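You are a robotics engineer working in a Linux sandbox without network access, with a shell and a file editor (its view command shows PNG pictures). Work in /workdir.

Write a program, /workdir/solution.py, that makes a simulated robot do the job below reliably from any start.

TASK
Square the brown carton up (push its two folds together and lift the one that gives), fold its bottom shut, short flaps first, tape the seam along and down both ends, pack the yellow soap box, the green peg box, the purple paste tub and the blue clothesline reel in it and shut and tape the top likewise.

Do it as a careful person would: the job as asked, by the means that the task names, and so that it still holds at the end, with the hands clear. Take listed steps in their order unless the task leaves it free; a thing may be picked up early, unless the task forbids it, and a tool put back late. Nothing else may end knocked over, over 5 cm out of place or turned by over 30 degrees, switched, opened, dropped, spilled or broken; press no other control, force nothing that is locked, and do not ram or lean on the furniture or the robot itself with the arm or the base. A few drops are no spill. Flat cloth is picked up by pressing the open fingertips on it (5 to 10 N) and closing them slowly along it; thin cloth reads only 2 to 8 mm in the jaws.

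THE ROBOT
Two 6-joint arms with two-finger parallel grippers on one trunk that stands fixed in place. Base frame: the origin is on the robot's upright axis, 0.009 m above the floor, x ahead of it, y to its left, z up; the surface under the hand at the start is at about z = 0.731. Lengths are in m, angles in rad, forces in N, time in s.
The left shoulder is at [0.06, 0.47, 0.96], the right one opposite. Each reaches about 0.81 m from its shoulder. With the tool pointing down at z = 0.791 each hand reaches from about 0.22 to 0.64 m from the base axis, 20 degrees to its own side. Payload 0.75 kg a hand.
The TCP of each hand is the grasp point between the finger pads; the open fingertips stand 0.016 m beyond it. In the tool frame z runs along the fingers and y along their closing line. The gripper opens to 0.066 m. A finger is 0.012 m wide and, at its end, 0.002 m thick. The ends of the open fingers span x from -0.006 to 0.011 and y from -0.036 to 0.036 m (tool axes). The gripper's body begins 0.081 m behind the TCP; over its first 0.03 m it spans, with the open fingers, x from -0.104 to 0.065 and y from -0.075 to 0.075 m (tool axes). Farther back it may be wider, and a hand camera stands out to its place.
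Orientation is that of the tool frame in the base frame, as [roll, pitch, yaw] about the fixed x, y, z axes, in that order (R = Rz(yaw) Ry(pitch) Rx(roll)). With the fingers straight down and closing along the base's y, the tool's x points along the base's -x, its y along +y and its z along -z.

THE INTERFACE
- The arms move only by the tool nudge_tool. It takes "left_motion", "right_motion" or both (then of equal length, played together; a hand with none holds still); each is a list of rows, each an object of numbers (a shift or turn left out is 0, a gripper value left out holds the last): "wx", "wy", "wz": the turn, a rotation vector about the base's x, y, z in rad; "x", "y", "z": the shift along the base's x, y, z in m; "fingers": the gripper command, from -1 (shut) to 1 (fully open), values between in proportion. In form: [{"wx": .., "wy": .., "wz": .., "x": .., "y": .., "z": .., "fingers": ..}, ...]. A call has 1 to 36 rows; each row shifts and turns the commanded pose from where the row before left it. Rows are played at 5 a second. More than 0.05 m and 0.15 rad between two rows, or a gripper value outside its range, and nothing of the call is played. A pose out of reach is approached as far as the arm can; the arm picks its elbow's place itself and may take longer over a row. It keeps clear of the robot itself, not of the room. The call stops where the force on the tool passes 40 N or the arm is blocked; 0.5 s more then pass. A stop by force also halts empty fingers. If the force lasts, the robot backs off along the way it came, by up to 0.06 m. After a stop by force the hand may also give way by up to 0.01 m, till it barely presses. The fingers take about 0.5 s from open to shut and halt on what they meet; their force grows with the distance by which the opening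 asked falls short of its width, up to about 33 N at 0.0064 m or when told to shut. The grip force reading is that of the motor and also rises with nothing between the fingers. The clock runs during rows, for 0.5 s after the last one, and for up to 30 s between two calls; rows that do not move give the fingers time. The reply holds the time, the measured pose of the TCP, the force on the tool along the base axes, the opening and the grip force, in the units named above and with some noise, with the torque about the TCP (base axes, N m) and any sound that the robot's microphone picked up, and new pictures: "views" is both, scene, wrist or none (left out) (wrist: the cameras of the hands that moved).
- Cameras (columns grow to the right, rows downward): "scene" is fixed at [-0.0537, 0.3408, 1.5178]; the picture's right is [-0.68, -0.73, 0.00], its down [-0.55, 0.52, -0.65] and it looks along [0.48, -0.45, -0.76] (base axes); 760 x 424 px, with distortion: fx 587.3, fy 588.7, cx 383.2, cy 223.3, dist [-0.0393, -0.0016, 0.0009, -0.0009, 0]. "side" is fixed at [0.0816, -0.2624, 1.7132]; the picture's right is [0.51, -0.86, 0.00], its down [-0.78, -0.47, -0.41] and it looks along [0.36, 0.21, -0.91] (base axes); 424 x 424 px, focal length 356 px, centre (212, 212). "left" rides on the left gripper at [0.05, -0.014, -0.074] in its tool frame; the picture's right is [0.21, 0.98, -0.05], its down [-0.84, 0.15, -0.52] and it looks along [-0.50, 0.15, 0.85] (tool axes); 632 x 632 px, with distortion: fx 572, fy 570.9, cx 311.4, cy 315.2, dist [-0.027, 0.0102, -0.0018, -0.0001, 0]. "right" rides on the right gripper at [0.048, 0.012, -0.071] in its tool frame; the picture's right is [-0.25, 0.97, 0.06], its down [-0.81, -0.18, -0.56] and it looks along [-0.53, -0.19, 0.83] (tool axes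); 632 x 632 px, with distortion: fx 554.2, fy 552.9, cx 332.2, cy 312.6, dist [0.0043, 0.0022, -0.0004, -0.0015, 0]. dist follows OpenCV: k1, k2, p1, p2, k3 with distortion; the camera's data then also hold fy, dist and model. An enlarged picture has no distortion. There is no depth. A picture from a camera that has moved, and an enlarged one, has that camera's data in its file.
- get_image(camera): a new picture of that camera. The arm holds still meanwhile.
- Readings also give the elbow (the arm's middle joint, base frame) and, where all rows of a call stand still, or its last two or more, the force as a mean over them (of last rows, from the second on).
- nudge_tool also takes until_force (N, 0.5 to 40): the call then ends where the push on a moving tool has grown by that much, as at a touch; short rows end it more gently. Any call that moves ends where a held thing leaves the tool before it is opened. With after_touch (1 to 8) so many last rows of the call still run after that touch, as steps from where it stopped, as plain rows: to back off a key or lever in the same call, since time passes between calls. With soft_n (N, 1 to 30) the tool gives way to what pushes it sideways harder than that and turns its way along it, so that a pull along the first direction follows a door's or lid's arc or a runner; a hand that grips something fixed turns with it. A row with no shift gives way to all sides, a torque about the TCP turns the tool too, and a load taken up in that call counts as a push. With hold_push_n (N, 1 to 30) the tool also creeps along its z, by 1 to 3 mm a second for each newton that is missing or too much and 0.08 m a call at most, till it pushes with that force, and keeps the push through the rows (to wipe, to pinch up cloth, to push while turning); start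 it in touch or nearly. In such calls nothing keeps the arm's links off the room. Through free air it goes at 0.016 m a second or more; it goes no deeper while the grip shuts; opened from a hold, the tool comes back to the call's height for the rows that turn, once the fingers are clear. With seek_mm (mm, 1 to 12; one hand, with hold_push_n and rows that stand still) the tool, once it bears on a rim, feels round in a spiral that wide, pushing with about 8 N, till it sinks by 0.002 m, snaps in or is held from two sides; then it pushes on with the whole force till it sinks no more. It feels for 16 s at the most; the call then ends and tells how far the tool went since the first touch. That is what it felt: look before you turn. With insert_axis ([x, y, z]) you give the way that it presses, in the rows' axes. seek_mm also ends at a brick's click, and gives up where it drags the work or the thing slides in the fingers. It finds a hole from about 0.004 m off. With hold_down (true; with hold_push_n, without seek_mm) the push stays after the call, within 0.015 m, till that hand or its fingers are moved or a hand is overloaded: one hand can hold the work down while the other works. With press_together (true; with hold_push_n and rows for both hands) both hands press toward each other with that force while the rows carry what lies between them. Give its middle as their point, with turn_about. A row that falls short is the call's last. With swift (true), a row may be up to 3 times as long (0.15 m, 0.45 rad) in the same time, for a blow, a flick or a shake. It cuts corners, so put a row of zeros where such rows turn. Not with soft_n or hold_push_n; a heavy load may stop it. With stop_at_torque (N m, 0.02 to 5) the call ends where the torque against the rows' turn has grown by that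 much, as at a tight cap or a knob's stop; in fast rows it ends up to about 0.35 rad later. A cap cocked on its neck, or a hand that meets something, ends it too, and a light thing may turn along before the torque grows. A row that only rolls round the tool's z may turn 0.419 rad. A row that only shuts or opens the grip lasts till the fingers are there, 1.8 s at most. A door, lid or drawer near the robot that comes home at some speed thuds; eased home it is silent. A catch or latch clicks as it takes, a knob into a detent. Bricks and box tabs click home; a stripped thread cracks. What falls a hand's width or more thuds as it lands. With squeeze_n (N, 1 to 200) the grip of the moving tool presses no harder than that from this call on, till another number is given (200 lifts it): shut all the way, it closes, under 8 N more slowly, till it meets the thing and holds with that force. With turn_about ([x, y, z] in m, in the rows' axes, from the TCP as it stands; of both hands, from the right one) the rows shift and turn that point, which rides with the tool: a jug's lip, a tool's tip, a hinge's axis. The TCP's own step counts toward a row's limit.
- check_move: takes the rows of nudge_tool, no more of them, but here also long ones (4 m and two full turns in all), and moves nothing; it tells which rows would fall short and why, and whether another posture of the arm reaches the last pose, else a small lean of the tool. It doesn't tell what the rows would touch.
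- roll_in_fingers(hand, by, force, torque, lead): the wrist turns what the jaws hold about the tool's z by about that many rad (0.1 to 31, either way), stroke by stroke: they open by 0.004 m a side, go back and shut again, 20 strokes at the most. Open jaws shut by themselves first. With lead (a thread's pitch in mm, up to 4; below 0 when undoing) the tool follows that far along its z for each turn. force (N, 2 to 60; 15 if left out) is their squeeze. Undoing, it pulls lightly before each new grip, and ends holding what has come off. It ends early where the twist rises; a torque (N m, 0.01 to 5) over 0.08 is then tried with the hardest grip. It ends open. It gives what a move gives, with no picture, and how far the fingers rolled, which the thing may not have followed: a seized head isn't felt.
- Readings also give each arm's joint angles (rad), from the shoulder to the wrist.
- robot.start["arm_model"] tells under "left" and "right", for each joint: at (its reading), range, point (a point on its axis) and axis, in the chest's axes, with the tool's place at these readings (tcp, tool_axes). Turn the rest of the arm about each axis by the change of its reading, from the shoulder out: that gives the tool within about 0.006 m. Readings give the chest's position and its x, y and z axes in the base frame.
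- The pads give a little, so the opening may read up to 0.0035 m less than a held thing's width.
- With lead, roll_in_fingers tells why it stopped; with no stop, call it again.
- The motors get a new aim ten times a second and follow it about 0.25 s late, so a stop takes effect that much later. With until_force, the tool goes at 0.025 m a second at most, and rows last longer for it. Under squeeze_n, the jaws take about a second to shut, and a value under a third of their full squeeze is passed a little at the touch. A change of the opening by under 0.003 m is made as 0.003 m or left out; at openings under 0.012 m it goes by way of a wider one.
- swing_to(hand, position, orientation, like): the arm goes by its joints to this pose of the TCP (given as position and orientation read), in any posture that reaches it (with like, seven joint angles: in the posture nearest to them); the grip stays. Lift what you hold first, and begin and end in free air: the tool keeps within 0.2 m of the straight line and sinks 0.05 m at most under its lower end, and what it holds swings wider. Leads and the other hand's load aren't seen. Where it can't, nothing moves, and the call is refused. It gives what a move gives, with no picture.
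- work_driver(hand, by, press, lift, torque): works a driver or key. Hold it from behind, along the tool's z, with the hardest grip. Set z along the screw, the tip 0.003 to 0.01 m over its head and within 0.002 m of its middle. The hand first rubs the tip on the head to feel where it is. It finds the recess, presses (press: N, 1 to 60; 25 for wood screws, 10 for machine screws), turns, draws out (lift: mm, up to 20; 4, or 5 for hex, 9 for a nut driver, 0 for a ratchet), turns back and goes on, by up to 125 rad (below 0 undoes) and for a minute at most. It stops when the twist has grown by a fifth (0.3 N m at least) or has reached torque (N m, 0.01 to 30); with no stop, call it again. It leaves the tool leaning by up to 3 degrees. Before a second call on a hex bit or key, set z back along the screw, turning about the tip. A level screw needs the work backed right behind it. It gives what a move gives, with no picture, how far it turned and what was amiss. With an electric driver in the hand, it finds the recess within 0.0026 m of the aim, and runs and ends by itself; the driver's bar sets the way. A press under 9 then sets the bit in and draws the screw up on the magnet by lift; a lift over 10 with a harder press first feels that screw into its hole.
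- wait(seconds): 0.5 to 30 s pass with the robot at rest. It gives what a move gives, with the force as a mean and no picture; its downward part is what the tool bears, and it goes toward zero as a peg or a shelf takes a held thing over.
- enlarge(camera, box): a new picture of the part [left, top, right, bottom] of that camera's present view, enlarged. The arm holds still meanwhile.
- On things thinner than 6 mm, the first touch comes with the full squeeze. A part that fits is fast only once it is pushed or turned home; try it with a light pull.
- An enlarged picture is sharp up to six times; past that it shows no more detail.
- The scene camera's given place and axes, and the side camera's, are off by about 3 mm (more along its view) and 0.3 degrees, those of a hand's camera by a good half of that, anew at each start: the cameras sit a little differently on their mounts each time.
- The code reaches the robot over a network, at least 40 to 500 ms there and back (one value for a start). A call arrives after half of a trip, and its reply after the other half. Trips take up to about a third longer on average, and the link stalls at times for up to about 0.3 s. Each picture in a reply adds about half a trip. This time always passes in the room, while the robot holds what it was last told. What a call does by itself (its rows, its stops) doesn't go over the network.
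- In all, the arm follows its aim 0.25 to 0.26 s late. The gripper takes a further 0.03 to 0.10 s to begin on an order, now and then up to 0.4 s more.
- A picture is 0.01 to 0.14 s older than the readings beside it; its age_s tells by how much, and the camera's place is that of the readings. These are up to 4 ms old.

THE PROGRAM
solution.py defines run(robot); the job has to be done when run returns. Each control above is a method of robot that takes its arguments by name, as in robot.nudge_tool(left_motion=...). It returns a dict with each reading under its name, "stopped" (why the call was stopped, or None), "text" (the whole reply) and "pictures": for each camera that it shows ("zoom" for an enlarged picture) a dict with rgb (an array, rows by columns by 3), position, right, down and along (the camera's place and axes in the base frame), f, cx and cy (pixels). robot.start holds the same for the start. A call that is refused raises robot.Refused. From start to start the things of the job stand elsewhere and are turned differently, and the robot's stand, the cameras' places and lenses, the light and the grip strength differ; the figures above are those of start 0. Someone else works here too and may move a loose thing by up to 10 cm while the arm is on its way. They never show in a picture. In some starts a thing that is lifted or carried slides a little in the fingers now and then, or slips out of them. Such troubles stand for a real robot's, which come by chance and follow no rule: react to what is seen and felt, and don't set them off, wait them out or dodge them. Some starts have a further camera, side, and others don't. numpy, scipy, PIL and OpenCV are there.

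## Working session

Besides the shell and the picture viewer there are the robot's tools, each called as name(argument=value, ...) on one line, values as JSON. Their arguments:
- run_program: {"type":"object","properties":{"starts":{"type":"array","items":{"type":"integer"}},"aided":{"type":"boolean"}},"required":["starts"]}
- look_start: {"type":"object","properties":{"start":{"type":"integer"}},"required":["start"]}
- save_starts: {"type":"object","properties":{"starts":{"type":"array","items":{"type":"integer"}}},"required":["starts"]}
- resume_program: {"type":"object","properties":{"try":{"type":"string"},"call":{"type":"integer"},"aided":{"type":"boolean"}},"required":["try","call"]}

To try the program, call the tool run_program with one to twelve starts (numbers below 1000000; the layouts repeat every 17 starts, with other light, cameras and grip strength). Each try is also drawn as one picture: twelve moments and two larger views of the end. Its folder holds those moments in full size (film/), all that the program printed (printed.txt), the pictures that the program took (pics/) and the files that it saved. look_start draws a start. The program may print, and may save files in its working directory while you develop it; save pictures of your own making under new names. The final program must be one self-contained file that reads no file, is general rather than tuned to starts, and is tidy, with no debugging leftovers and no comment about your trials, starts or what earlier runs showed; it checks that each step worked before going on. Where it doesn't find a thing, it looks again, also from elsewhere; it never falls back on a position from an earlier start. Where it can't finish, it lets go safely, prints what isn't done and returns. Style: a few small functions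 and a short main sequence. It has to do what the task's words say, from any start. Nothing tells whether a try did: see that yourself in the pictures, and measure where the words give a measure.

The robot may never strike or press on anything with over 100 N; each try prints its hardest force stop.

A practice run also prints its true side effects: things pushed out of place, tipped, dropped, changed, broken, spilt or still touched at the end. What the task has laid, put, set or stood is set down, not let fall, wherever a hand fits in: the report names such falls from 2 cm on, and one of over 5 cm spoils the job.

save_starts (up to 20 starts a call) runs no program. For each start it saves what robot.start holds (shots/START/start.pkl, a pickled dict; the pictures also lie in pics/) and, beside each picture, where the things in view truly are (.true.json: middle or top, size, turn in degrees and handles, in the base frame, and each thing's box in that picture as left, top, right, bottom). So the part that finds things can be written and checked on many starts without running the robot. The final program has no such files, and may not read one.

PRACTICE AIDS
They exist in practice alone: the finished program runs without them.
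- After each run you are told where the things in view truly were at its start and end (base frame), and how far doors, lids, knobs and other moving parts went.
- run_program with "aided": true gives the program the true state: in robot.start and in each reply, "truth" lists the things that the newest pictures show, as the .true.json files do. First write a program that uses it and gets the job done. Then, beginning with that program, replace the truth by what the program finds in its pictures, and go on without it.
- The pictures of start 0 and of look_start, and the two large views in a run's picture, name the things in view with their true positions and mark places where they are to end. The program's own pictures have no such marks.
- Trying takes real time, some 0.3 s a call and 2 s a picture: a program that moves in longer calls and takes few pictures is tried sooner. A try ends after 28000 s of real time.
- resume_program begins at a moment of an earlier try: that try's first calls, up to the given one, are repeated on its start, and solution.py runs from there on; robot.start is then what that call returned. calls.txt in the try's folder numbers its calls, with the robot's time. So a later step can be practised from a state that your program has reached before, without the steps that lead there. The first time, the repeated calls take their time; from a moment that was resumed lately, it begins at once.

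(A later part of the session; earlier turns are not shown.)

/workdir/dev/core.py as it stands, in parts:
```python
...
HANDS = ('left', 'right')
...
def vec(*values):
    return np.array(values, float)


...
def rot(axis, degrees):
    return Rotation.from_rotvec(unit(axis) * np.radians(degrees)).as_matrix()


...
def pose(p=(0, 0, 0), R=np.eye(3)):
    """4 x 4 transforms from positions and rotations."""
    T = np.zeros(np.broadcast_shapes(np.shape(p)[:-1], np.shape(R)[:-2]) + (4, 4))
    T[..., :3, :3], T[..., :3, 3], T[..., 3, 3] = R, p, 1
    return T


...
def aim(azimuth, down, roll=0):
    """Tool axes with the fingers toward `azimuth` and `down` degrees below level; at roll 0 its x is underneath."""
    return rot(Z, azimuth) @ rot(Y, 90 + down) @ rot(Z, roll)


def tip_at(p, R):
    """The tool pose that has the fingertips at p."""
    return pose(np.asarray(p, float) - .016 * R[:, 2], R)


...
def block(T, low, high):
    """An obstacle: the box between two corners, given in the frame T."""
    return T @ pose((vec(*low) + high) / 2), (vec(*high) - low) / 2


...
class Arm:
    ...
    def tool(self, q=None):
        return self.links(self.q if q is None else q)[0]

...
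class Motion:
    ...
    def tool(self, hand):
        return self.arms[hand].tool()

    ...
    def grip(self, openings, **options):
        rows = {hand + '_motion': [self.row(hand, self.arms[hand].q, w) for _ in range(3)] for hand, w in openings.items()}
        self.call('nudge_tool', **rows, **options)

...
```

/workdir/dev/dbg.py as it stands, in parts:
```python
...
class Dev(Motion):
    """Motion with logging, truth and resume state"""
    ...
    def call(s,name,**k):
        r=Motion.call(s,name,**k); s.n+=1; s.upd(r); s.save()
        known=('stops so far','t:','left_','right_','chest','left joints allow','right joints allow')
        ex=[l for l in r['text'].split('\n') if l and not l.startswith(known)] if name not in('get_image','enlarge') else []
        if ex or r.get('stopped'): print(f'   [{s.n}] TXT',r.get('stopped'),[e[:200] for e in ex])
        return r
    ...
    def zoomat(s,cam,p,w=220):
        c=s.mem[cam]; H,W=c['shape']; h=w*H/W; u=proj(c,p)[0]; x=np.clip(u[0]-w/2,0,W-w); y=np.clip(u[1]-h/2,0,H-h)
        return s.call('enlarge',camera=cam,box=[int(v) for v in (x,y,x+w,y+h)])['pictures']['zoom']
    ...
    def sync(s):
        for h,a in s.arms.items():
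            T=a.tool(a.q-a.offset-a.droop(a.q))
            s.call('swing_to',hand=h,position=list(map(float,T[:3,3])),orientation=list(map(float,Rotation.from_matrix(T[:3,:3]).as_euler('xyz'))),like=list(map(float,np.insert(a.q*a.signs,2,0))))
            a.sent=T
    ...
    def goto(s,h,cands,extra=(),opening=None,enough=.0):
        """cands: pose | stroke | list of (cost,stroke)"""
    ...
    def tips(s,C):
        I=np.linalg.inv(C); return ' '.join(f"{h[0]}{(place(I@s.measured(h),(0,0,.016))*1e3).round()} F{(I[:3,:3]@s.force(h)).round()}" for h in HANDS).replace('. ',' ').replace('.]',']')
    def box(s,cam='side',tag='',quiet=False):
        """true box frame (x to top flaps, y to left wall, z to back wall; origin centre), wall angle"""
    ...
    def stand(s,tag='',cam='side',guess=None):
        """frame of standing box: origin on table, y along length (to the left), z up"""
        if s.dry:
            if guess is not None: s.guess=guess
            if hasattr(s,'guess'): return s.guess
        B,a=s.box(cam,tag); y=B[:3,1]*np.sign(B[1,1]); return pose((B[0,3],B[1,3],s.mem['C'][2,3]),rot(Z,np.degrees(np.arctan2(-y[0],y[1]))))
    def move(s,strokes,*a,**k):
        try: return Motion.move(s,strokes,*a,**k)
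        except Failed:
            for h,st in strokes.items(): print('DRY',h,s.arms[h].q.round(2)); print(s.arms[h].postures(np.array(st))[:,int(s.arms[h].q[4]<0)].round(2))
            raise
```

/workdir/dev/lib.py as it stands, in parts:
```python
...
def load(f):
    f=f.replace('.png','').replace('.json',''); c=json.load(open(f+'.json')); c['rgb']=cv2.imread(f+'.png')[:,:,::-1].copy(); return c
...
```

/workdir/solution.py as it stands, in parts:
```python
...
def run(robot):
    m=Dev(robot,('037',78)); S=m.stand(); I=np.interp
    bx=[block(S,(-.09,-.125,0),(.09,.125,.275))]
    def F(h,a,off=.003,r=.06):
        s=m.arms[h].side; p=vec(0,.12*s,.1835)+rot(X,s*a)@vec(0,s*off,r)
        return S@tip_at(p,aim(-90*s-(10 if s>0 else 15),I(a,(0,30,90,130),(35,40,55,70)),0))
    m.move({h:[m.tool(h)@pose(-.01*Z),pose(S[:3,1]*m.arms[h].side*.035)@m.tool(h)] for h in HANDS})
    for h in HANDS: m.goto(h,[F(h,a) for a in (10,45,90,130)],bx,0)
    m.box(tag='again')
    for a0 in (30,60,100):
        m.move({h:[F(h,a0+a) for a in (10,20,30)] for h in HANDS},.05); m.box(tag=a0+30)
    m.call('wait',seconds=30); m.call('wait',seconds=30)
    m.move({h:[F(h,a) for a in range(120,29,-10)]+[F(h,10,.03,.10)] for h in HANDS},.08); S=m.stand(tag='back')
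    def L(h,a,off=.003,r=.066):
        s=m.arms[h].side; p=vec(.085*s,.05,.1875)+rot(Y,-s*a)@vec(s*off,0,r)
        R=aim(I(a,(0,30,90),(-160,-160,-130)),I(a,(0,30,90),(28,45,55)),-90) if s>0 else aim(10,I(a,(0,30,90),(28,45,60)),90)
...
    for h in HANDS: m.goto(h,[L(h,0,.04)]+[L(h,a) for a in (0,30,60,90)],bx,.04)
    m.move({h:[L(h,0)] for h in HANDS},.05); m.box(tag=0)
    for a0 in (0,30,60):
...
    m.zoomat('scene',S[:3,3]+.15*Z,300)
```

resume_program(try="037_start5", call=78, aided=true)

```text
start 5: the program crashed; ended at 307 s after 18 calls; force stops 1, the hardest at 40 N; side effects: parcel right bottom is still touched; parcel front bottom is still touched; picture: runs/038_start5/film.png
truly, at the start (base frame, m): brown carton middle [0.429, -0.085, 0.744], turned -92.0 degrees; yellow soap box middle [0.455, 0.213, 0.772], turned 85.0 degrees; brown carton inside top [0.385, -0.084, 0.831], turned -92.0 degrees; green peg box middle [0.558, 0.206, 0.774], turned -37.0 degrees; purple paste tub middle [0.629, 0.265, 0.774], turned 51.0 degrees; blue clothesline reel middle [0.656, 0.163, 0.774], turned 21.0 degrees; goods board middle [0.553, 0.207, 0.749], turned -85.0 degrees; brown carton left bottom flap middle [0.341, -0.047, 0.751], turned to 0.0 degrees (shut 90.0, open 0.0); brown carton front bottom flap middle [0.336, -0.082, 0.744], turned to 0.0 degrees (shut 90.0, open 0.0); brown carton back bottom flap middle [0.329, -0.252, 0.754], turned to 0.0 degrees (shut 90.0, open 0.0); brown carton left wall middle [0.431, -0.05, 0.751], turned to 2.0 degrees (shut 90.0, open 0.0); brown carton right bottom flap middle [0.332, -0.287, 0.747], turned to -0.0 degrees (shut 90.0, open 0.0); brown carton back wall middle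 [0.423, -0.255, 0.754], turned to 178.0 degrees (shut 90.0, open 0.0); brown carton left top flap middle [0.52, -0.054, 0.751], turned to 0.0 degrees (shut 90.0, open 0.0); brown carton front top flap middle [0.523, -0.089, 0.744], turned to 0.0 degrees (shut 90.0, open 0.0); brown carton back top flap middle [0.517, -0.259, 0.754], turned to 0.0 degrees (shut 90.0, open 0.0)
truly, at the end (base frame, m): brown carton middle [0.449, -0.291, 0.877], turned 44.0 degrees; yellow soap box middle [0.455, 0.213, 0.772], turned 85.0 degrees; brown carton inside top [0.395, -0.234, 0.934], turned 44.0 degrees; green peg box middle [0.558, 0.206, 0.774], turned -37.0 degrees; purple paste tub middle [0.629, 0.265, 0.774], turned 51.0 degrees; blue clothesline reel middle [0.656, 0.163, 0.774], turned 21.0 degrees; brown carton right bottom flap middle [0.453, -0.173, 0.924], turned to 107.1 degrees (shut 90.0, open 0.0); brown carton back wall middle [0.335, -0.162, 0.903], turned to 92.4 degrees (shut 90.0, open 0.0); brown carton back bottom flap middle [0.346, -0.173, 0.995], turned to 1.2 degrees (shut 90.0, open 0.0); brown carton right wall middle [0.48, -0.142, 0.89], turned to 87.6 degrees (shut 90.0, open 0.0); brown carton front bottom flap middle [0.461, -0.302, 0.969], turned to -3.0 degrees (shut 90.0, open 0.0); brown carton back top flap middle [0.326, -0.152, 0.81], turned to -0.0 degrees (shut 90.0, open 0.0); brown carton left bottom flap middle [0.327, -0.308, 0.975], turned to 24.5 degrees (shut 90.0, open 0.0); brown carton right top flap middle [0.471, -0.133, 0.801], turned to 0.8 degrees (shut 90.0, open 0.0); brown carton front top flap middle [0.438, -0.279, 0.784], turned to 3.7 degrees (shut 90.0, open 0.0); brown carton left wall middle [0.304,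 -0.311, 0.89], turned to 87.6 degrees (shut 90.0, open 0.0)
truly, parts that move: brown carton left bottom flap turns from 90 (shut) to 0 (open) degrees: 0 at the start, 0 to 48.6 on the way, 24.5 at the end; brown carton front bottom flap turns from 90 (shut) to 0 (open) degrees: 0 at the start, -6.6 to 0 on the way, -3 at the end; brown carton back bottom flap turns from 90 (shut) to 0 (open) degrees: 0 at the start, -5.6 to 1.2 on the way, 1.2 at the end; brown carton left wall turns from 90 (shut) to 0 (open) degrees: 2 at the start, 2 to 92.1 on the way, 87.6 at the end; brown carton right bottom flap turns from 90 (shut) to 0 (open) degrees: -0 at the start, -0 to 107.1 on the way, 107.1 at the end; brown carton back wall turns from 90 (shut) to 0 (open) degrees: 178 at the start, 87.9 to 178 on the way, 92.4 at the end; brown carton left top flap turns from 90 (shut) to 0 (open) degrees: 0 at the start, 0 to 2.4 on the way, 1.3 at the end; brown carton front top flap turns from 90 (shut) to 0 (open) degrees: 0 at the start, 0 to 10.8 on the way, 3.7 at the end
   79  a 81.6 [ 0.383 -0.154  0.879] x [ 0.  0. -1.] y [-0.72  0.69  0.  ] B: f-7 b-6 l49 r45 T: b0 l-0 r-0 | l[ -6  49 112] F[ 5 15  3] r[  5 -63 104] F[ 4 -9  6]
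   86 again a 92.1 [ 0.339 -0.234  0.898] x [-0.18  0.44 -0.88] y [-0.92 -0.38 -0.  ] B: f-2 b-1 l25 r2 T: b-0 l2 r0 | l[160 -26  92] F[ 1 -0  1] r[ -51 -123  107] F[-4 -1 17]
   88 60 a 89.2 [ 0.334 -0.217  0.894] x [-0.14  0.28 -0.95] y [-0.89 -0.46 -0.  ] B: f-2 b-1 l25 r14 T: b-0 l2 r1 | l[ 99 -50  72] F[ 7 -0 -1] r[ -32 -108  111] F[-4 -7 32]
   90 90 a 86.0 [ 0.36  -0.212  0.907] x [-0.27  0.1  -0.96] y [-0.78 -0.61  0.16] B: f-2 b-2 l25 r55 T: f11 b-0 r3 | l[ 90 -45  30] F[ 8 -2 -1] r[-14 -80  72] F[ 0 -5 29]
   [91] TXT stopped in row 4 (right hand): the force on the tool passed its limit at 40 N (the readings are from after the stop); the commanded pose is now the measured one ['stopped in row 4 (right hand): the force on the tool passed its limit at 40 N (the readings are from after the stop); the commanded pose is now the measured one']
   92 130 a 86.8 [ 0.369 -0.205  0.914] x [-0.33  0.04 -0.94] y [-0.76 -0.61  0.24] B: f-2 b-1 l25 r62 T: b-0 l1 r2 | l[ 91 -34  -2] F[-10   2   0] r[-13 -78  64] F[ 0 -1  5]
   [95] TXT stopped in row 8 (right hand): the held thing left the tool; the commanded pose is now the measured one ['stopped in row 8 (right hand): the held thing left the tool; the commanded pose is now the measured one']
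   96 back a 87.6 [ 0.392 -0.227  0.89 ] x [-0.1   0.11 -0.99] y [-0.72 -0.69 -0.  ] B: f-3 b1 l24 r107 T: f4 b-0 l1 r1 | l[117 -42  47] F[ 2 -1 -1] r[ -3 -46  29] F[2 2 1]
[[-0.93  1.11  0.43 -0.74   nan  0.7 ]
 [-0.94  1.11  0.43 -0.75   nan  0.69]
 [-0.96  1.05  0.43 -0.49   nan  0.85]
 [-0.95  1.05  0.43 -0.55   nan  0.63]
 [-0.92  1.08  0.43 -0.54   nan  0.46]]
Traceback (most recent call last):
  File "solution.py", line 20, in run
    for h in HANDS: m.goto(h,[L(h,0,.04)]+[L(h,a) for a in (0,30,60,90)],bx,.04)
                    ~~~~~~^^^^^^^^^^^^^^^^^^^^^^^^^^^^^^^^^^^^^^^^^^^^^^^^^^^^^^
  File "/workdir/dev/dbg.py", line 70, in goto
    raise Failed('unreachable '+h)
core.Failed: unreachable left
```

```bash
cd /workdir && python3 - <<'EOF'
s=open('solution.py').read()
s=s.replace("    m.move({h:[m.tool(h)@pose(-.01*Z),pose(S[:3,1]*m.arms[h].side*.035)@m.tool(h)] for h in HANDS})\n","""    def F0(h,a,off=.003,r=.062):
        s=m.arms[h].side; p=vec(0,.12*s,.1835)+rot(X,s*a)@vec(0,s*off,r); R=aim(-90*s-(0 if s>0 else 12+off*300),I(a,(0,30,90,130),(28,48,60,70)),-90*s)
        return S@tip_at(p+R[:,1]*np.sign(R[2,1])*.03,R)
    m.move({h:[F0(h,30),F0(h,0),F0(h,0,.045)] for h in HANDS})
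""")
s=s.replace("[F(h,a) for a in (10,45,90,130)]","[F(h,0,.03)]+[F(h,a) for a in (10,45,90,130)]").replace("    m.box(tag='again')","    m.move({h:[F(h,15)] for h in HANDS}); m.box(tag='again')")
s=s.replace("F(h,10,.03,.10)","F(h,0,.035,.08)")
open('solution.py','w').write(s)
EOF
dev/d 5 037 78
```

```text
   goto left cand [0] cost 0.59 [-1.29  0.25  1.76  1.01  0.39 -1.22] [-1.15  0.88  0.73  0.09  1.19 -0.28]
   goto right cand [0] cost 0.08 [ 0.13  0.79  0.85  0.89  1.91 -1.91] [ 0.45  0.51  1.41  0.36  1.3  -1.83]
   goto left cand [0] cost 2.14 [-0.63  0.77  0.87 -1.08  1.3  -0.07] [-1.    0.71  0.99 -0.3   0.89 -1.04]
   goto right cand [0] cost 0.51 [ 0.67 -0.57  2.59  1.37  0.32  0.04] [0.81 0.03 2.02 0.2  0.59 1.21]
```

resume_program(try="037_start5", call=78, aided=true)

```text
start 5: the program crashed; ended at 317 s after 21 calls; force stops 1, the hardest at 44 N; side effects: none; picture: runs/039_start5/film.png
truly, at the start (base frame, m): brown carton middle [0.429, -0.085, 0.744], turned -92.0 degrees; yellow soap box middle [0.455, 0.213, 0.772], turned 85.0 degrees; brown carton inside top [0.385, -0.084, 0.831], turned -92.0 degrees; green peg box middle [0.558, 0.206, 0.774], turned -37.0 degrees; purple paste tub middle [0.629, 0.265, 0.774], turned 51.0 degrees; blue clothesline reel middle [0.656, 0.163, 0.774], turned 21.0 degrees; goods board middle [0.553, 0.207, 0.749], turned -85.0 degrees; brown carton left bottom flap middle [0.341, -0.047, 0.751], turned to 0.0 degrees (shut 90.0, open 0.0); brown carton front bottom flap middle [0.336, -0.082, 0.744], turned to 0.0 degrees (shut 90.0, open 0.0); brown carton back bottom flap middle [0.329, -0.252, 0.754], turned to 0.0 degrees (shut 90.0, open 0.0); brown carton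 left wall middle [0.431, -0.05, 0.751], turned to 2.0 degrees (shut 90.0, open 0.0); brown carton right bottom flap middle [0.332, -0.287, 0.747], turned to -0.0 degrees (shut 90.0, open 0.0); brown carton back wall middle [0.423, -0.255, 0.754], turned to 178.0 degrees (shut 90.0, open 0.0); brown carton left top flap middle [0.52, -0.054, 0.751], turned to 0.0 degrees (shut 90.0, open 0.0); brown carton front top flap middle [0.523, -0.089, 0.744], turned to 0.0 degrees (shut 90.0, open 0.0); brown carton back top flap middle [0.517, -0.259, 0.754], turned to 0.0 degrees (shut 90.0, open 0.0)
truly, at the end (base frame, m): brown carton middle [0.291, -0.185, 0.879], turned -41.0 degrees; yellow soap box middle [0.455, 0.213, 0.772], turned 85.0 degrees; brown carton inside top [0.348, -0.12, 0.923], turned -41.0 degrees; green peg box middle [0.558, 0.206, 0.774], turned -37.0 degrees; purple paste tub middle [0.629, 0.265, 0.774], turned 51.0 degrees; blue clothesline reel middle [0.656, 0.163, 0.774], turned 21.0 degrees; brown carton back bottom flap middle [0.406, -0.053, 0.973], turned to -1.4 degrees (shut 90.0, open 0.0); brown carton right bottom flap middle [0.421, -0.183, 0.961], turned to 35.5 degrees (shut 90.0, open 0.0); brown carton left bottom flap middle [0.279, -0.06, 0.956], turned to 44.5 degrees (shut 90.0, open 0.0); brown carton right wall middle [0.44, -0.199, 0.879], turned to 89.8 degrees (shut 90.0, open 0.0); brown carton back wall middle [0.405, -0.054, 0.879], turned to 90.2 degrees (shut 90.0, open 0.0); brown carton left wall middle [0.256, -0.04, 0.879], turned to 89.8 degrees (shut 90.0, open 0.0); brown carton front bottom flap middle [0.291, -0.186, 0.973], turned to -1.3 degrees (shut 90.0, open 0.0); brown carton right top flap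 middle [0.44, -0.2, 0.789], turned to -0.0 degrees (shut 90.0, open 0.0); brown carton back top flap middle [0.404, -0.055, 0.785], turned to 1.6 degrees (shut 90.0, open 0.0); brown carton left top flap middle [0.256, -0.04, 0.789], turned to -0.0 degrees (shut 90.0, open 0.0)
truly, parts that move: brown carton left bottom flap turns from 90 (shut) to 0 (open) degrees: 0 at the start, 0 to 73.2 on the way, 44.5 at the end; brown carton front bottom flap turns from 90 (shut) to 0 (open) degrees: 0 at the start, -6.6 to 0 on the way, -1.3 at the end; brown carton back bottom flap turns from 90 (shut) to 0 (open) degrees: 0 at the start, -5.6 to 0 on the way, -1.4 at the end; brown carton left wall turns from 90 (shut) to 0 (open) degrees: 2 at the start, 2 to 89.8 on the way, 89.8 at the end; brown carton right bottom flap turns from 90 (shut) to 0 (open) degrees: -0 at the start, -0 to 64.8 on the way, 35.5 at the end; brown carton back wall turns from 90 (shut) to 0 (open) degrees: 178 at the start, 90.2 to 178 on the way, 90.2 at the end; brown carton left top flap turns from 90 (shut) to 0 (open) degrees: 0 at the start, 0 to 0 on the way, -0 at the end; brown carton front top flap turns from 90 (shut) to 0 (open) degrees: 0 at the start, -1 to 1.3 on the way, -1 at the end
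   79  a 81.6 [ 0.383 -0.154  0.879] x [ 0.  0. -1.] y [-0.72  0.69  0.  ] B: f-7 b-6 l49 r45 T: b0 l-0 r-0 | l[ -6  49 112] F[ 5 15  3] r[  5 -63 104] F[ 4 -9  6]
   86 again a 84.5 [ 0.379 -0.148  0.879] x [-0. -0. -1.] y [-0.73  0.68 -0.  ] B: f-2 b-2 l24 r21 T: f1 l-0 r-0 | l[  0 100 112] F[ 3  5 -1] r[  -3 -115  102] F[ 7 -5  0]
   88 60 a 84.4 [ 0.381 -0.153  0.879] x [-0. -0. -1.] y [-0.74  0.67 -0.  ] B: f-4 b-3 l53 r47 T: f1 l-0 r-0 | l[-4 70 90] F[ 4 13  3] r[ -1 -84  86] F[ 2 -7  6]
   90 90 a 85.8 [ 0.382 -0.155  0.879] x [ 0.  0. -1.] y [-0.74  0.67  0.  ] B: f-5 b-4 l68 r65 T: f1 l-0 r-0 | l[-3 60 78] F[ 7 19 12] r[ -1 -81  72] F[ -1 -10  19]
   [91] TXT stopped in row 7 (right hand): the force on the tool passed its limit at 44 N (the readings are from after the stop); the commanded pose is now the measured one ['stopped in row 7 (right hand): the force on the tool passed its limit at 44 N (the readings are from after the stop); the commanded pose is now the measured one']
   92 130 a 86.9 [ 0.383 -0.153  0.879] x [-0. -0. -1.] y [-0.74  0.67 -0.  ] B: f-3 b-1 l73 r60 T: f-0 l-0 r-0 | l[-1 58 71] F[-3 -6  4] r[  -1 -102   63] F[ 1 -2  3]
   96 back a 89.8 [ 0.348 -0.12   0.879] x [ 0.  0. -1.] y [-0.76  0.66  0.  ] B: f-1 b-1 l44 r36 T: b2 l-0 r-0 | l[  2 104 149] F[-4 -5  1] r[  -8 -202  137] F[-6  6 -1]
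[[ 1.06 -0.59  2.6  -0.44  0.05  2.02]
 [ 1.02 -0.44  2.51  1.97  0.01 -0.41]
 [ 1.   -0.24  2.19  0.05  0.41  1.5 ]
 [ 0.99 -0.08  2.04  0.05  0.52  1.5 ]
 [ 0.99  0.02  2.03  0.04  0.56  1.5 ]]
Traceback (most recent call last):
  File "solution.py", line 23, in run
    for h in HANDS: m.goto(h,[L(h,0,.04)]+[L(h,a) for a in (0,30,60,90)],bx,.04)
                    ~~~~~~^^^^^^^^^^^^^^^^^^^^^^^^^^^^^^^^^^^^^^^^^^^^^^^^^^^^^^
  File "/workdir/dev/dbg.py", line 70, in goto
    raise Failed('unreachable '+h)
core.Failed: unreachable right
```

```bash
cd /workdir
cat > solution.py <<'EOF'
import sys; sys.path.insert(0,'/workdir/dev')
from dbg import *
def run(robot):
    m=Dev(robot,('039',96)); S=m.stand(); I=np.interp; m.sync()
    bx=[block(S,(-.09,-.125,0),(.09,.125,.275))]
    m.move(dict(left=[pose(S[:3,1]*.06+.02*Z)@m.tool('left')]))
    def F(h,a,off=.003,r=.06):
        s=m.arms[h].side; p=vec(0,.12*s,.1835)+rot(X,s*a)@vec(0,s*off,r)
        return S@tip_at(p,aim(-90*s-(5 if s>0 else 5),I(a,(0,30,90,130),(35,40,55,70)),0))
    for h in HANDS: m.goto(h,[F(h,0,.03)]+[F(h,a) for a in (10,45,90,130)],bx,0)
    m.move({h:[F(h,30)] for h in HANDS}); m.box(tag='again')
    for a0 in (60,100):
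        m.move({h:[F(h,a0+a) for a in (0,10,20,30)] for h in HANDS},.05); m.box(tag=a0+30)
    for i in range(6): m.call('wait',seconds=30)
    m.move({h:[F(h,a) for a in range(120,29,-10)]+[F(h,0,.035,.08)] for h in HANDS},.08); S=m.stand(tag='back')
    def L(h,a,off=.003,r=.066):
        s=m.arms[h].side; p=vec(.085*s,.05,.1875)+rot(Y,-s*a)@vec(s*off,0,r)
        R=aim(I(a,(0,30,90),(-160,-160,-130)),I(a,(0,30,90),(28,45,55)),-90) if s>0 else aim(-10,I(a,(0,30,90),(40,50,60)),90)
        return S@tip_at(p+R[:,1]*np.sign(R[2,1])*(.02 if a<=60 else 0),R)
    for h in HANDS: m.goto(h,[L(h,0,.06)]+[L(h,a) for a in (0,30,60,90)],bx,.04)
    m.move({h:[L(h,0)] for h in HANDS},.05); m.box(tag=0)
    for a0 in (0,30,60):
        m.move({h:[L(h,a0+a,r=I(a0+a,(50,80),(.066,.055))) for a in (10,20,30)] for h in HANDS},.05,grip=dict(left=0,right=0) if a0==60 else None); m.box(tag=a0+30)
    m.zoomat('scene',S[:3,3]+.15*Z,300)
EOF
dev/d 5 039 96
```

```text
   goto left cand [0] cost 0.02 [-1.44  0.17  1.87  1.16  0.59 -1.52] [-1.22  0.68  1.1   0.17  1.05 -0.51]
   goto right cand [0] cost 0.01 [ 0.24  0.77  0.88  0.85  1.97 -1.99] [ 0.56  0.48  1.45  0.35  1.31 -1.92]
   goto left cand [0] cost 0.11 [-0.6   0.51  1.32 -1.14  1.21  0.11] [-1.06  0.52  1.33 -0.28  0.73 -1.09]
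   goto right cand [0] cost 0.13 [ 1.3  -0.57  2.47  2.34 -0.63 -0.47] [ 1.07  0.03  2.03  2.83 -0.62 -1.  ]
```

resume_program(try="039_start5", call=96, aided=true)

```text
start 5: the program ran to its end; ended at 546 s after 35 calls; force stops 1, the hardest at 44 N; side effects: parcel front bottom is still touched; picture: runs/040_start5/film.png
truly, at the start (base frame, m): brown carton middle [0.429, -0.085, 0.744], turned -92.0 degrees; yellow soap box middle [0.455, 0.213, 0.772], turned 85.0 degrees; brown carton inside top [0.385, -0.084, 0.831], turned -92.0 degrees; green peg box middle [0.558, 0.206, 0.774], turned -37.0 degrees; purple paste tub middle [0.629, 0.265, 0.774], turned 51.0 degrees; blue clothesline reel middle [0.656, 0.163, 0.774], turned 21.0 degrees; goods board middle [0.553, 0.207, 0.749], turned -85.0 degrees; brown carton left bottom flap middle [0.341, -0.047, 0.751], turned to 0.0 degrees (shut 90.0, open 0.0); brown carton front bottom flap middle [0.336, -0.082, 0.744], turned to 0.0 degrees (shut 90.0, open 0.0); brown carton back bottom flap middle [0.329, -0.252, 0.754], turned to 0.0 degrees (shut 90.0, open 0.0); brown carton left wall middle [0.431, -0.05, 0.751], turned to 2.0 degrees (shut 90.0, open 0.0); brown carton right bottom flap middle [0.332, -0.287, 0.747], turned to -0.0 degrees (shut 90.0, open 0.0); brown carton back wall middle [0.423, -0.255, 0.754], turned to 178.0 degrees (shut 90.0, open 0.0); brown carton left top flap middle [0.52, -0.054, 0.751], turned to 0.0 degrees (shut 90.0, open 0.0); brown carton front top flap middle [0.523, -0.089, 0.744], turned to 0.0 degrees (shut 90.0, open 0.0); brown carton back top flap middle [0.517, -0.259, 0.754], turned to 0.0 degrees (shut 90.0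, open 0.0)
truly, at the end (base frame, m): brown carton middle [0.354, -0.112, 0.875], turned -51.0 degrees; yellow soap box middle [0.455, 0.213, 0.772], turned 85.0 degrees; brown carton inside top [0.421, -0.059, 0.921], turned -51.0 degrees; green peg box middle [0.558, 0.206, 0.774], turned -37.0 degrees; purple paste tub middle [0.629, 0.265, 0.774], turned 51.0 degrees; blue clothesline reel middle [0.656, 0.163, 0.774], turned 21.0 degrees; brown carton front bottom flap middle [0.332, -0.13, 0.959], turned to -37.4 degrees (shut 90.0, open 0.0); brown carton left bottom flap middle [0.371, 0.002, 0.934], turned to 76.0 degrees (shut 90.0, open 0.0); brown carton left wall middle [0.347, 0.036, 0.877], turned to 88.8 degrees (shut 90.0, open 0.0); brown carton right bottom flap middle [0.472, -0.122, 0.932], turned to 78.5 degrees (shut 90.0, open 0.0); brown carton back bottom flap middle [0.49, -0.008, 0.972], turned to -0.4 degrees (shut 90.0, open 0.0); brown carton front top flap middle [0.344, -0.12, 0.783], turned to -20.0 degrees (shut 90.0, open 0.0); brown carton back wall middle [0.492, -0.007, 0.878], turned to 91.2 degrees (shut 90.0, open 0.0); brown carton left top flap middle [0.348, 0.037, 0.787], turned to 0.4 degrees (shut 90.0, open 0.0); brown carton right wall middle [0.499, -0.155, 0.877], turned to 88.8 degrees (shut 90.0, open 0.0); brown carton back top flap middle [0.489, -0.009, 0.785], turned to 7.7 degrees (shut 90.0, open 0.0)
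truly, parts that move: brown carton left bottom flap turns from 90 (shut) to 0 (open) degrees: 0 at the start, 0 to 125.6 on the way, 76 at the end; brown carton front bottom flap turns from 90 (shut) to 0 (open) degrees: 0 at the start, -37.4 to 11.2 on the way, -37.4 at the end; brown carton back bottom flap turns from 90 (shut) to 0 (open) degrees: 0 at the start, -5.6 to 9.6 on the way, -0.4 at the end; brown carton left wall turns from 90 (shut) to 0 (open) degrees: 2 at the start, 2 to 90.5 on the way, 88.8 at the end; brown carton right bottom flap turns from 90 (shut) to 0 (open) degrees: -0 at the start, -0 to 129.6 on the way, 78.5 at the end; brown carton back wall turns from 90 (shut) to 0 (open) degrees: 178 at the start, 89.5 to 178 on the way, 91.2 at the end; brown carton left top flap turns from 90 (shut) to 0 (open) degrees: 0 at the start, 0 to 0.4 on the way, 0.4 at the end; brown carton front top flap turns from 90 (shut) to 0 (open) degrees: 0 at the start, -20 to 1.3 on the way, -20 at the end
   97  a 89.8 [ 0.348 -0.12   0.879] x [ 0.  0. -1.] y [-0.76  0.66  0.  ] B: f-1 b-1 l44 r36 T: b2 l-0 r-0 | l[  1 104 149] F[-3 -5  1] r[  -7 -202  138] F[-7  6 -3]
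   104 again a 89.8 [ 0.348 -0.12   0.879] x [-0. -0. -1.] y [-0.75  0.66 -0.  ] B: f-1 b-1 l44 r36 T: f-1 l-0 r-0 | l[  1  92 105] F[4 6 1] r[ -0 -93  97] F[ 8 -5  0]
   106 90 a 89.1 [ 0.347 -0.12   0.879] x [-0. -0. -1.] y [-0.76  0.65 -0.  ] B: f-1 b-1 l85 r92 T: f-1 l-0 r-0 | l[-0 58 60] F[3 8 3] r[  0 -68  54] F[ 5 -4  4]
   108 130 a 89.1 [ 0.347 -0.119  0.879] x [-0. -0. -1.] y [-0.76  0.65 -0.  ] B: f-1 b-1 l125 r129 T: f-1 l-0 r-0 | l[ 3 65 22] F[3 4 2] r[  1 -66  15] F[1 1 3]
   116 back a 89.1 [ 0.347 -0.12   0.879] x [-0. -0. -1.] y [-0.76  0.65  0.  ] B: f-1 b-1 l76 r79 T: f-1 l-0 r-0 | l[  2 154 128] F[-4 -4  1] r[   0 -156  127] F[-9  7 -1]
   124 0 a 88.3 [ 0.345 -0.121  0.879] x [-0.  0. -1.] y [-0.77  0.64  0.  ] B: f2 b1 l76 r79 T: f-0 b1 l-0 | l[ 84  43 131] F[ 2 -6 -1] r[-73  50 132] F[-5 -0 -2]
   126 30 a 90.1 [ 0.355 -0.11   0.879] x [-0.  0. -1.] y [-0.71  0.7   0.  ] B: f11 b10 l76 r78 T: f-2 b4 l-0 | l[ 71  34 132] F[11 11  2] r[-58  47 128] F[-16  -1   5]
   [127] TXT stopped in row 6 (left hand): the arm was blocked (hand on something outside); the commanded pose is now the measured one ['stopped in row 6 (left hand): the arm was blocked (hand on something outside); the commanded pose is now the measured one']
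   128 60 a 90.5 [ 0.369 -0.098  0.879] x [ 0.  0. -1.] y [-0.65  0.76  0.  ] B: f8 b6 l76 r78 T: f-2 b0 l-0 | l[ 81  27 122] F[ 2  6 -2] r[-62  51 115] F[2 1 3]
   130 90 a 88.8 [ 0.423 -0.059  0.877] x [ 0.02  0.01 -1.  ] y [-0.63  0.78  0.  ] B: f-37 b-0 l76 r78 T: f-20 b8 l0 | l[-89  51  83] F[-0  0  1] r[-125   54  100] F[-13  -4  23]
```

```bash
cd /workdir
cat > solution.py <<'EOF'
import sys; sys.path.insert(0,'/workdir/dev')
from dbg import *
def run(robot):
    m=Dev(robot,('040',116)); S=m.stand(); I=np.interp; h='right'
    m.move(dict(left=[pose(S[:3,1]*.06+.02*Z)@m.tool('left')]))
    def F(h,a,off=.003,r=.06):
        s=m.arms[h].side; p=vec(0,.12*s,.1835)+rot(X,s*a)@vec(0,s*off,r)
        return S@tip_at(p,aim(-90*s,I(a,(0,30,90,130,160),(35,40,55,70,95)),0))
    m.move({h:[F(h,a) for a in range(30,100,10)]})
    for top in (140,150,160):
        m.move({h:[F(h,a) for a in range(100,top+1,10)]},.05); m.box(tag=top)
        m.move({h:[F(h,a) for a in range(top,59,-10)]},.1); m.box(tag='back')
    for w in (5,10,30):
        m.move({h:[F(h,a) for a in range(70,top+1,10)]},.08); m.call('wait',seconds=w); m.box(tag=top)
        m.move({h:[F(h,a) for a in range(top,59,-10)]},.1); m.box(tag='back')
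EOF
dev/d 5 040 116
```

```text
(no output)
```

resume_program(try="040_start5", call=116, aided=true)

```text
start 5: the program ran to its end; ended at 605 s after 30 calls; force stops 0; side effects: none; picture: runs/041_start5/film.png
truly, at the start (base frame, m): brown carton middle [0.429, -0.085, 0.744], turned -92.0 degrees; yellow soap box middle [0.455, 0.213, 0.772], turned 85.0 degrees; brown carton inside top [0.385, -0.084, 0.831], turned -92.0 degrees; green peg box middle [0.558, 0.206, 0.774], turned -37.0 degrees; purple paste tub middle [0.629, 0.265, 0.774], turned 51.0 degrees; blue clothesline reel middle [0.656, 0.163, 0.774], turned 21.0 degrees; goods board middle [0.553, 0.207, 0.749], turned -85.0 degrees; brown carton left bottom flap middle [0.341, -0.047, 0.751], turned to 0.0 degrees (shut 90.0, open 0.0); brown carton front bottom flap middle [0.336, -0.082, 0.744], turned to 0.0 degrees (shut 90.0, open 0.0); brown carton back bottom flap middle [0.329, -0.252, 0.754], turned to 0.0 degrees (shut 90.0, open 0.0); brown carton left wall middle [0.431, -0.05, 0.751], turned to 2.0 degrees (shut 90.0, open 0.0); brown carton right bottom flap middle [0.332, -0.287, 0.747], turned to -0.0 degrees (shut 90.0, open 0.0); brown carton back wall middle [0.423, -0.255, 0.754], turned to 178.0 degrees (shut 90.0, open 0.0); brown carton left top flap middle [0.52, -0.054, 0.751], turned to 0.0 degrees (shut 90.0, open 0.0); brown carton front top flap middle [0.523, -0.089, 0.744], turned to 0.0 degrees (shut 90.0, open 0.0); brown carton back top flap middle [0.517, -0.259, 0.754], turned to 0.0 degrees (shut 90.0, open 0.0)
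truly, at the end (base frame, m): brown carton middle [0.353, -0.241, 0.879], turned -39.0 degrees; yellow soap box middle [0.455, 0.213, 0.772], turned 85.0 degrees; brown carton inside top [0.407, -0.173, 0.923], turned -39.0 degrees; green peg box middle [0.558, 0.206, 0.774], turned -37.0 degrees; purple paste tub middle [0.629, 0.265, 0.774], turned 51.0 degrees; blue clothesline reel middle [0.656, 0.163, 0.774], turned 21.0 degrees; brown carton left bottom flap middle [0.346, -0.126, 0.936], turned to 75.8 degrees (shut 90.0, open 0.0); brown carton front bottom flap middle [0.352, -0.241, 0.973], turned to -1.2 degrees (shut 90.0, open 0.0); brown carton right bottom flap middle [0.473, -0.223, 0.934], turned to 78.4 degrees (shut 90.0, open 0.0); brown carton back bottom flap middle [0.467, -0.108, 0.973], turned to -1.4 degrees (shut 90.0, open 0.0); brown carton back wall middle [0.466, -0.109, 0.879], turned to 92.2 degrees (shut 90.0, open 0.0); brown carton left wall middle [0.314, -0.099, 0.879], turned to 87.8 degrees (shut 90.0, open 0.0); brown carton right wall middle [0.505, -0.251, 0.879], turned to 87.8 degrees (shut 90.0, open 0.0); brown carton front top flap middle [0.353, -0.241, 0.785], turned to -0.1 degrees (shut 90.0, open 0.0); brown carton back top flap middle [0.466, -0.11, 0.785], turned to 0.9 degrees (shut 90.0, open 0.0); brown carton left top flap middle [0.314, -0.099, 0.789], turned to -0.0 degrees (shut 90.0, open 0.0)
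truly, parts that move: brown carton left bottom flap turns from 90 (shut) to 0 (open) degrees: 0 at the start, 0 to 125.6 on the way, 75.8 at the end; brown carton front bottom flap turns from 90 (shut) to 0 (open) degrees: 0 at the start, -1.3 to 0 on the way, -1.2 at the end; brown carton back bottom flap turns from 90 (shut) to 0 (open) degrees: 0 at the start, -1.4 to 0 on the way, -1.4 at the end; brown carton left wall turns from 90 (shut) to 0 (open) degrees: 2 at the start, 2 to 89.8 on the way, 87.8 at the end; brown carton right bottom flap turns from 90 (shut) to 0 (open) degrees: -0 at the start, -0 to 129.6 on the way, 78.4 at the end; brown carton back wall turns from 90 (shut) to 0 (open) degrees: 178 at the start, 90.2 to 178 on the way, 92.2 at the end; brown carton left top flap turns from 90 (shut) to 0 (open) degrees: 0 at the start, 0 to 0 on the way, -0 at the end; brown carton front top flap turns from 90 (shut) to 0 (open) degrees: 0 at the start, -1 to 0 on the way, -0.1 at the end
   117  a 89.1 [ 0.347 -0.12   0.879] x [-0. -0. -1.] y [-0.76  0.65  0.  ] B: f-1 b-1 l76 r79 T: f-1 l-0 r-0 | l[  1 154 129] F[-3 -4  0] r[   0 -156  128] F[-8  6 -3]
   121 140 a 88.5 [ 0.376 -0.148  0.879] x [ 0. -0. -1.] y [-0.78  0.63 -0.  ] B: f-1 b-1 l76 r120 T: f-0 b1 r-0 | l[ 12 255 149] F[-3 -4 -0] r[  1 -37   3] F[ 7 -2  0]
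   123 back a 88.4 [ 0.379 -0.15   0.879] x [ 0. -0. -1.] y [-0.78  0.63 -0.  ] B: f-1 b-1 l76 r79 T: f-0 b1 r-0 | l[ 12 259 148] F[-3 -3 -0] r[  0 -26  79] F[-6  3 -2]
   125 150 a 88.0 [ 0.397 -0.164  0.879] x [ 0.  0. -1.] y [-0.77  0.63 -0.  ] B: f-1 b-1 l76 r100 T: f-0 b1 r-0 | l[  9 281 148] F[-3 -3 -1] r[  2 -19  -4] F[ 6 -1 -0]
   127 back a 88.0 [ 0.4   -0.167  0.879] x [ 0. -0. -1.] y [-0.78  0.63 -0.  ] B: f-1 b-1 l76 r79 T: f-0 b1 r-0 | l[ 11 286 148] F[-4 -5  0] r[ 0  2 80] F[-6  4 -2]
   129 160 a 87.8 [ 0.405 -0.171  0.879] x [ 0. -0. -1.] y [-0.78  0.63 -0.  ] B: f-1 b-1 l76 r90 T: f-0 b1 r-0 | l[ 11 292 148] F[-3 -3 -0] r[  1 -18 -10] F[ 7 -1 -1]
   131 back a 87.8 [ 0.407 -0.173  0.879] x [ 0.  0. -1.] y [-0.78  0.62  0.  ] B: f-1 b-1 l76 r79 T: f-0 b1 l-0 | l[ 14 295 148] F[-4 -4 -1] r[ 0 11 80] F[-6  4 -0]
   134 160 a 87.8 [ 0.409 -0.174  0.879] x [ 0. -0. -1.] y [-0.78  0.62 -0.  ] B: f-1 b-1 l76 r79 T: f-0 b1 r-0 | l[ 14 297 148] F[-3 -4  0] r[ -1 -15 -11] F[ 7 -2 -1]
   136 back a 87.8 [ 0.408 -0.174  0.879] x [-0.  0. -1.] y [-0.78  0.62  0.  ] B: f-1 b-1 l76 r78 T: f-0 b1 l-0 | l[ 14 296 149] F[-3 -4 -0] r[-1 11 79] F[-6  4 -1]
   139 160 a 87.8 [ 0.409 -0.175  0.879] x [ 0.  0. -1.] y [-0.78  0.63 -0.  ] B: f-1 b-1 l76 r79 T: f-0 b1 r-0 | l[ 12 298 149] F[-4 -4 -1] r[ -0 -15 -11] F[ 7 -2  0]
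   141 back a 87.8 [ 0.409 -0.174  0.879] x [-0.  0. -1.] y [-0.78  0.63  0.  ] B: f-1 b-1 l76 r78 T: f-0 b1 l-0 | l[ 12 297 149] F[-3 -3  0] r[ 0 11 78] F[-7  3 -1]
   144 160 a 87.8 [ 0.41  -0.175  0.879] x [ 0. -0. -1.] y [-0.78  0.62 -0.  ] B: f-1 b-1 l76 r79 T: f-0 b1 r-0 | l[ 14 298 149] F[-3 -3  0] r[ -0 -15 -11] F[ 3 -2 -2]
   146 back a 87.8 [ 0.409 -0.175  0.879] x [-0.  0. -1.] y [-0.78  0.62  0.  ] B: f-1 b-1 l76 r78 T: f-0 b1 l-0 | l[ 14 298 149] F[-3 -2 -0] r[ 1 12 78] F[-6  3 -2]
```

```bash
cd /workdir
python3 - <<'EOF'
import json,glob
for n in range(17):
    for t in json.load(open(f'/workdir/shots/{n}/pics/000_scene.true.json'))['things']:
        if t['name'] in('brown carton','brown carton inside'): print(n,t['size'],end=' ')
EOF
cat > solution.py <<'EOF'
import sys; sys.path.insert(0,'/workdir/dev')
from dbg import *
def run(robot):
    m=Dev(robot,('031',51)); B,a=m.box(); zt=m.mem['C'][2,3]; I=np.interp
    G=pose((-.0505,0,.087))@pose((-.068,0,0),aim(25,0,-90))
    Bt=lambda yaw,th,up: pose((.40,-.157,zt+.1355+up),rot(Z,yaw)@rot(Y,th))
    m.move(dict(left=[pose((-.1,.15,.03))@m.tool('left')]))
    m.move(dict(right=[Bt(d,87,.022)@G for d in (10,20,30)]),.1); m.box(tag='air'); B2=Bt(30,86,.004); m.move(dict(right=[B2@G]),.05)
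    for i in range(3):
        B,a=m.box(tag='leg'); B2=B2@pose((90.5-a)*.003*Y); m.move(dict(right=[B2@G]),.03)
    B2=pose(B2[:3,3]-.004*Z,Bt(30,90,0)[:3,:3]); m.move(dict(right=[B2@G]),.03); m.box(tag='down')
    m.grip(dict(right=.05)); m.move(dict(right=[pose(.045*Z)@B2@pose((-.1185,0,.087),rot(Y,-25)@aim(25,0,-90))]),.1); S=m.stand('free',guess=pose((.4,-.157,zt),rot(Z,30)))
    bx=[block(S,(-.09,-.125,0),(.09,.125,.275))]
    def F(h,a,off=.003):
        s=m.arms[h].side
        if s<0: r=I(a,(0,70,90),(.066,.07,.075)); w=.066; R=rot(Y,I(a,(0,90),(0,-8)))@aim(90,I(a,(0,30,90),(28,50,90)),90)
        else: r=I(a,(0,40,70),(.064,.064,.048)); w=I(a,(40,45),(.05,0)); R=aim(-90,I(a,(0,30,90),(28,45,38)),I(a,(40,80),(-90,0)))
        p=vec(0,.12*s,.1835)+rot(X,s*a)@vec(0,s*off,r)
        return S@tip_at(p+R[:,1]*np.sign(R[:,1]@vec(0,-s,1))*w/2,R)
    W=S@tip_at((.006,0,.1875-.008),rot(Y,-8)@aim(90,90,90))
    for h in HANDS: m.goto(h,[F(h,0,.04)]+[F(h,a) for a in (0,30,60,90)],bx,.05 if h=='left' else .066)
    m.move({h:[F(h,0)] for h in HANDS},.05); m.move({h:[F(h,a) for a in (10,20,30,40)] for h in HANDS},.05); m.box(tag=40)
    m.move({h:[F(h,a) for a in (45,50,60,70)] for h in HANDS},.05,grip=dict(left=0)); m.box(tag=70)
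    m.move({h:[F(h,a) for a in (80,93)] for h in HANDS},.05); m.box(tag=90)
    m.move(dict(right=[W]),.03); m.box(tag='wedge')
    m.move(dict(left=[pose(S[:3,:3]@vec(0,.07,.03))@F('left',90)])); S=m.stand('left off')
    def E(a,out=0): return S@pose((.085,0,.1875),rot(Y,-a))@tip_at((.002,.097+out,.062),aim(-90,10,0))
    m.move(dict(left=[E(0,.05)]),grip=dict(left=.04)); m.move(dict(left=[E(0)]),.06); m.grip(dict(left=0)); m.box(tag='pinch')
    for a in (12,24,36): m.move(dict(left=[E(a)]),.04); m.box(tag=a)
    m.zoomat('scene',S[:3,3]+.2*Z,300)
    m.move(dict(right=[pose(.05*Z-.02*S[:3,0])@W,S@tip_at((-.04,0,.3),rot(Y,-30)@aim(90,90,90))]),.08); m.box(tag='right off')
    def L(a,off=.003): return S@tip_at(vec(-.085,.06,.1875)+rot(Y,a)@vec(-off,0,I(a,(50,90),(.065,.04))),aim(0,I(a,(0,90),(45,55)),0))
    m.goto('right',[L(0,.03),L(0),L(45),L(90)],bx,0)
    m.move(dict(right=[L(a) for a in (0,12,24,36)]),.05); m.box(tag='near 36')
    m.move(dict(right=[L(a) for a in (48,60,72,90)],left=[E(a) for a in (48,60,72)]),.05); m.box(tag='near 90')
    m.zoomat('scene',S[:3,3]+.2*Z,300)
EOF
dev/d 5 031 51
```

```text
0 [0.24, 0.101, 0.004] 0 [0.228, 0.158] 1 [0.24, 0.101, 0.004] 1 [0.228, 0.158] 2 [0.24, 0.101, 0.004] 2 [0.228, 0.158] 3 [0.24, 0.101, 0.004] 3 [0.228, 0.158] 4 [0.24, 0.101, 0.004] 4 [0.228, 0.158] 5 [0.24, 0.101, 0.004] 5 [0.228, 0.158] 6 [0.24, 0.101, 0.004] 6 [0.228, 0.158] 7 [0.24, 0.101, 0.004] 7 [0.228, 0.158] 8 [0.24, 0.101, 0.004] 8 [0.228, 0.158] 9 [0.24, 0.101, 0.004] 9 [0.228, 0.158] 10 [0.24, 0.101, 0.004] 10 [0.228, 0.158] 11 [0.24, 0.101, 0.004] 11 [0.228, 0.158] 12 [0.24, 0.101, 0.004] 12 [0.228, 0.158] 13 [0.24, 0.101, 0.004] 13 [0.228, 0.158] 14 [0.24, 0.101, 0.004] 14 [0.228, 0.158] 15 [0.24, 0.101, 0.004] 15 [0.228, 0.158] 16 [0.24, 0.101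, 0.004] 16 [0.228, 0.158]    goto left cand [0] cost 0.49 [-1.1   0.16  1.88  1.04  0.05 -2.63] [-1.09  0.52  1.5   0.15  0.22 -0.17]
   goto right cand [0] cost 0.07 [ 0.04  0.58  1.19  0.97  1.89 -0.41] [ 0.73  0.29  1.58 -0.03  1.14  0.22]
   goto right cand [0] cost 0.04 [ 1.24 -0.3   2.27 -0.81  0.7   1.23] [ 1.04  0.02  2.08 -0.55  0.57  0.91]
```

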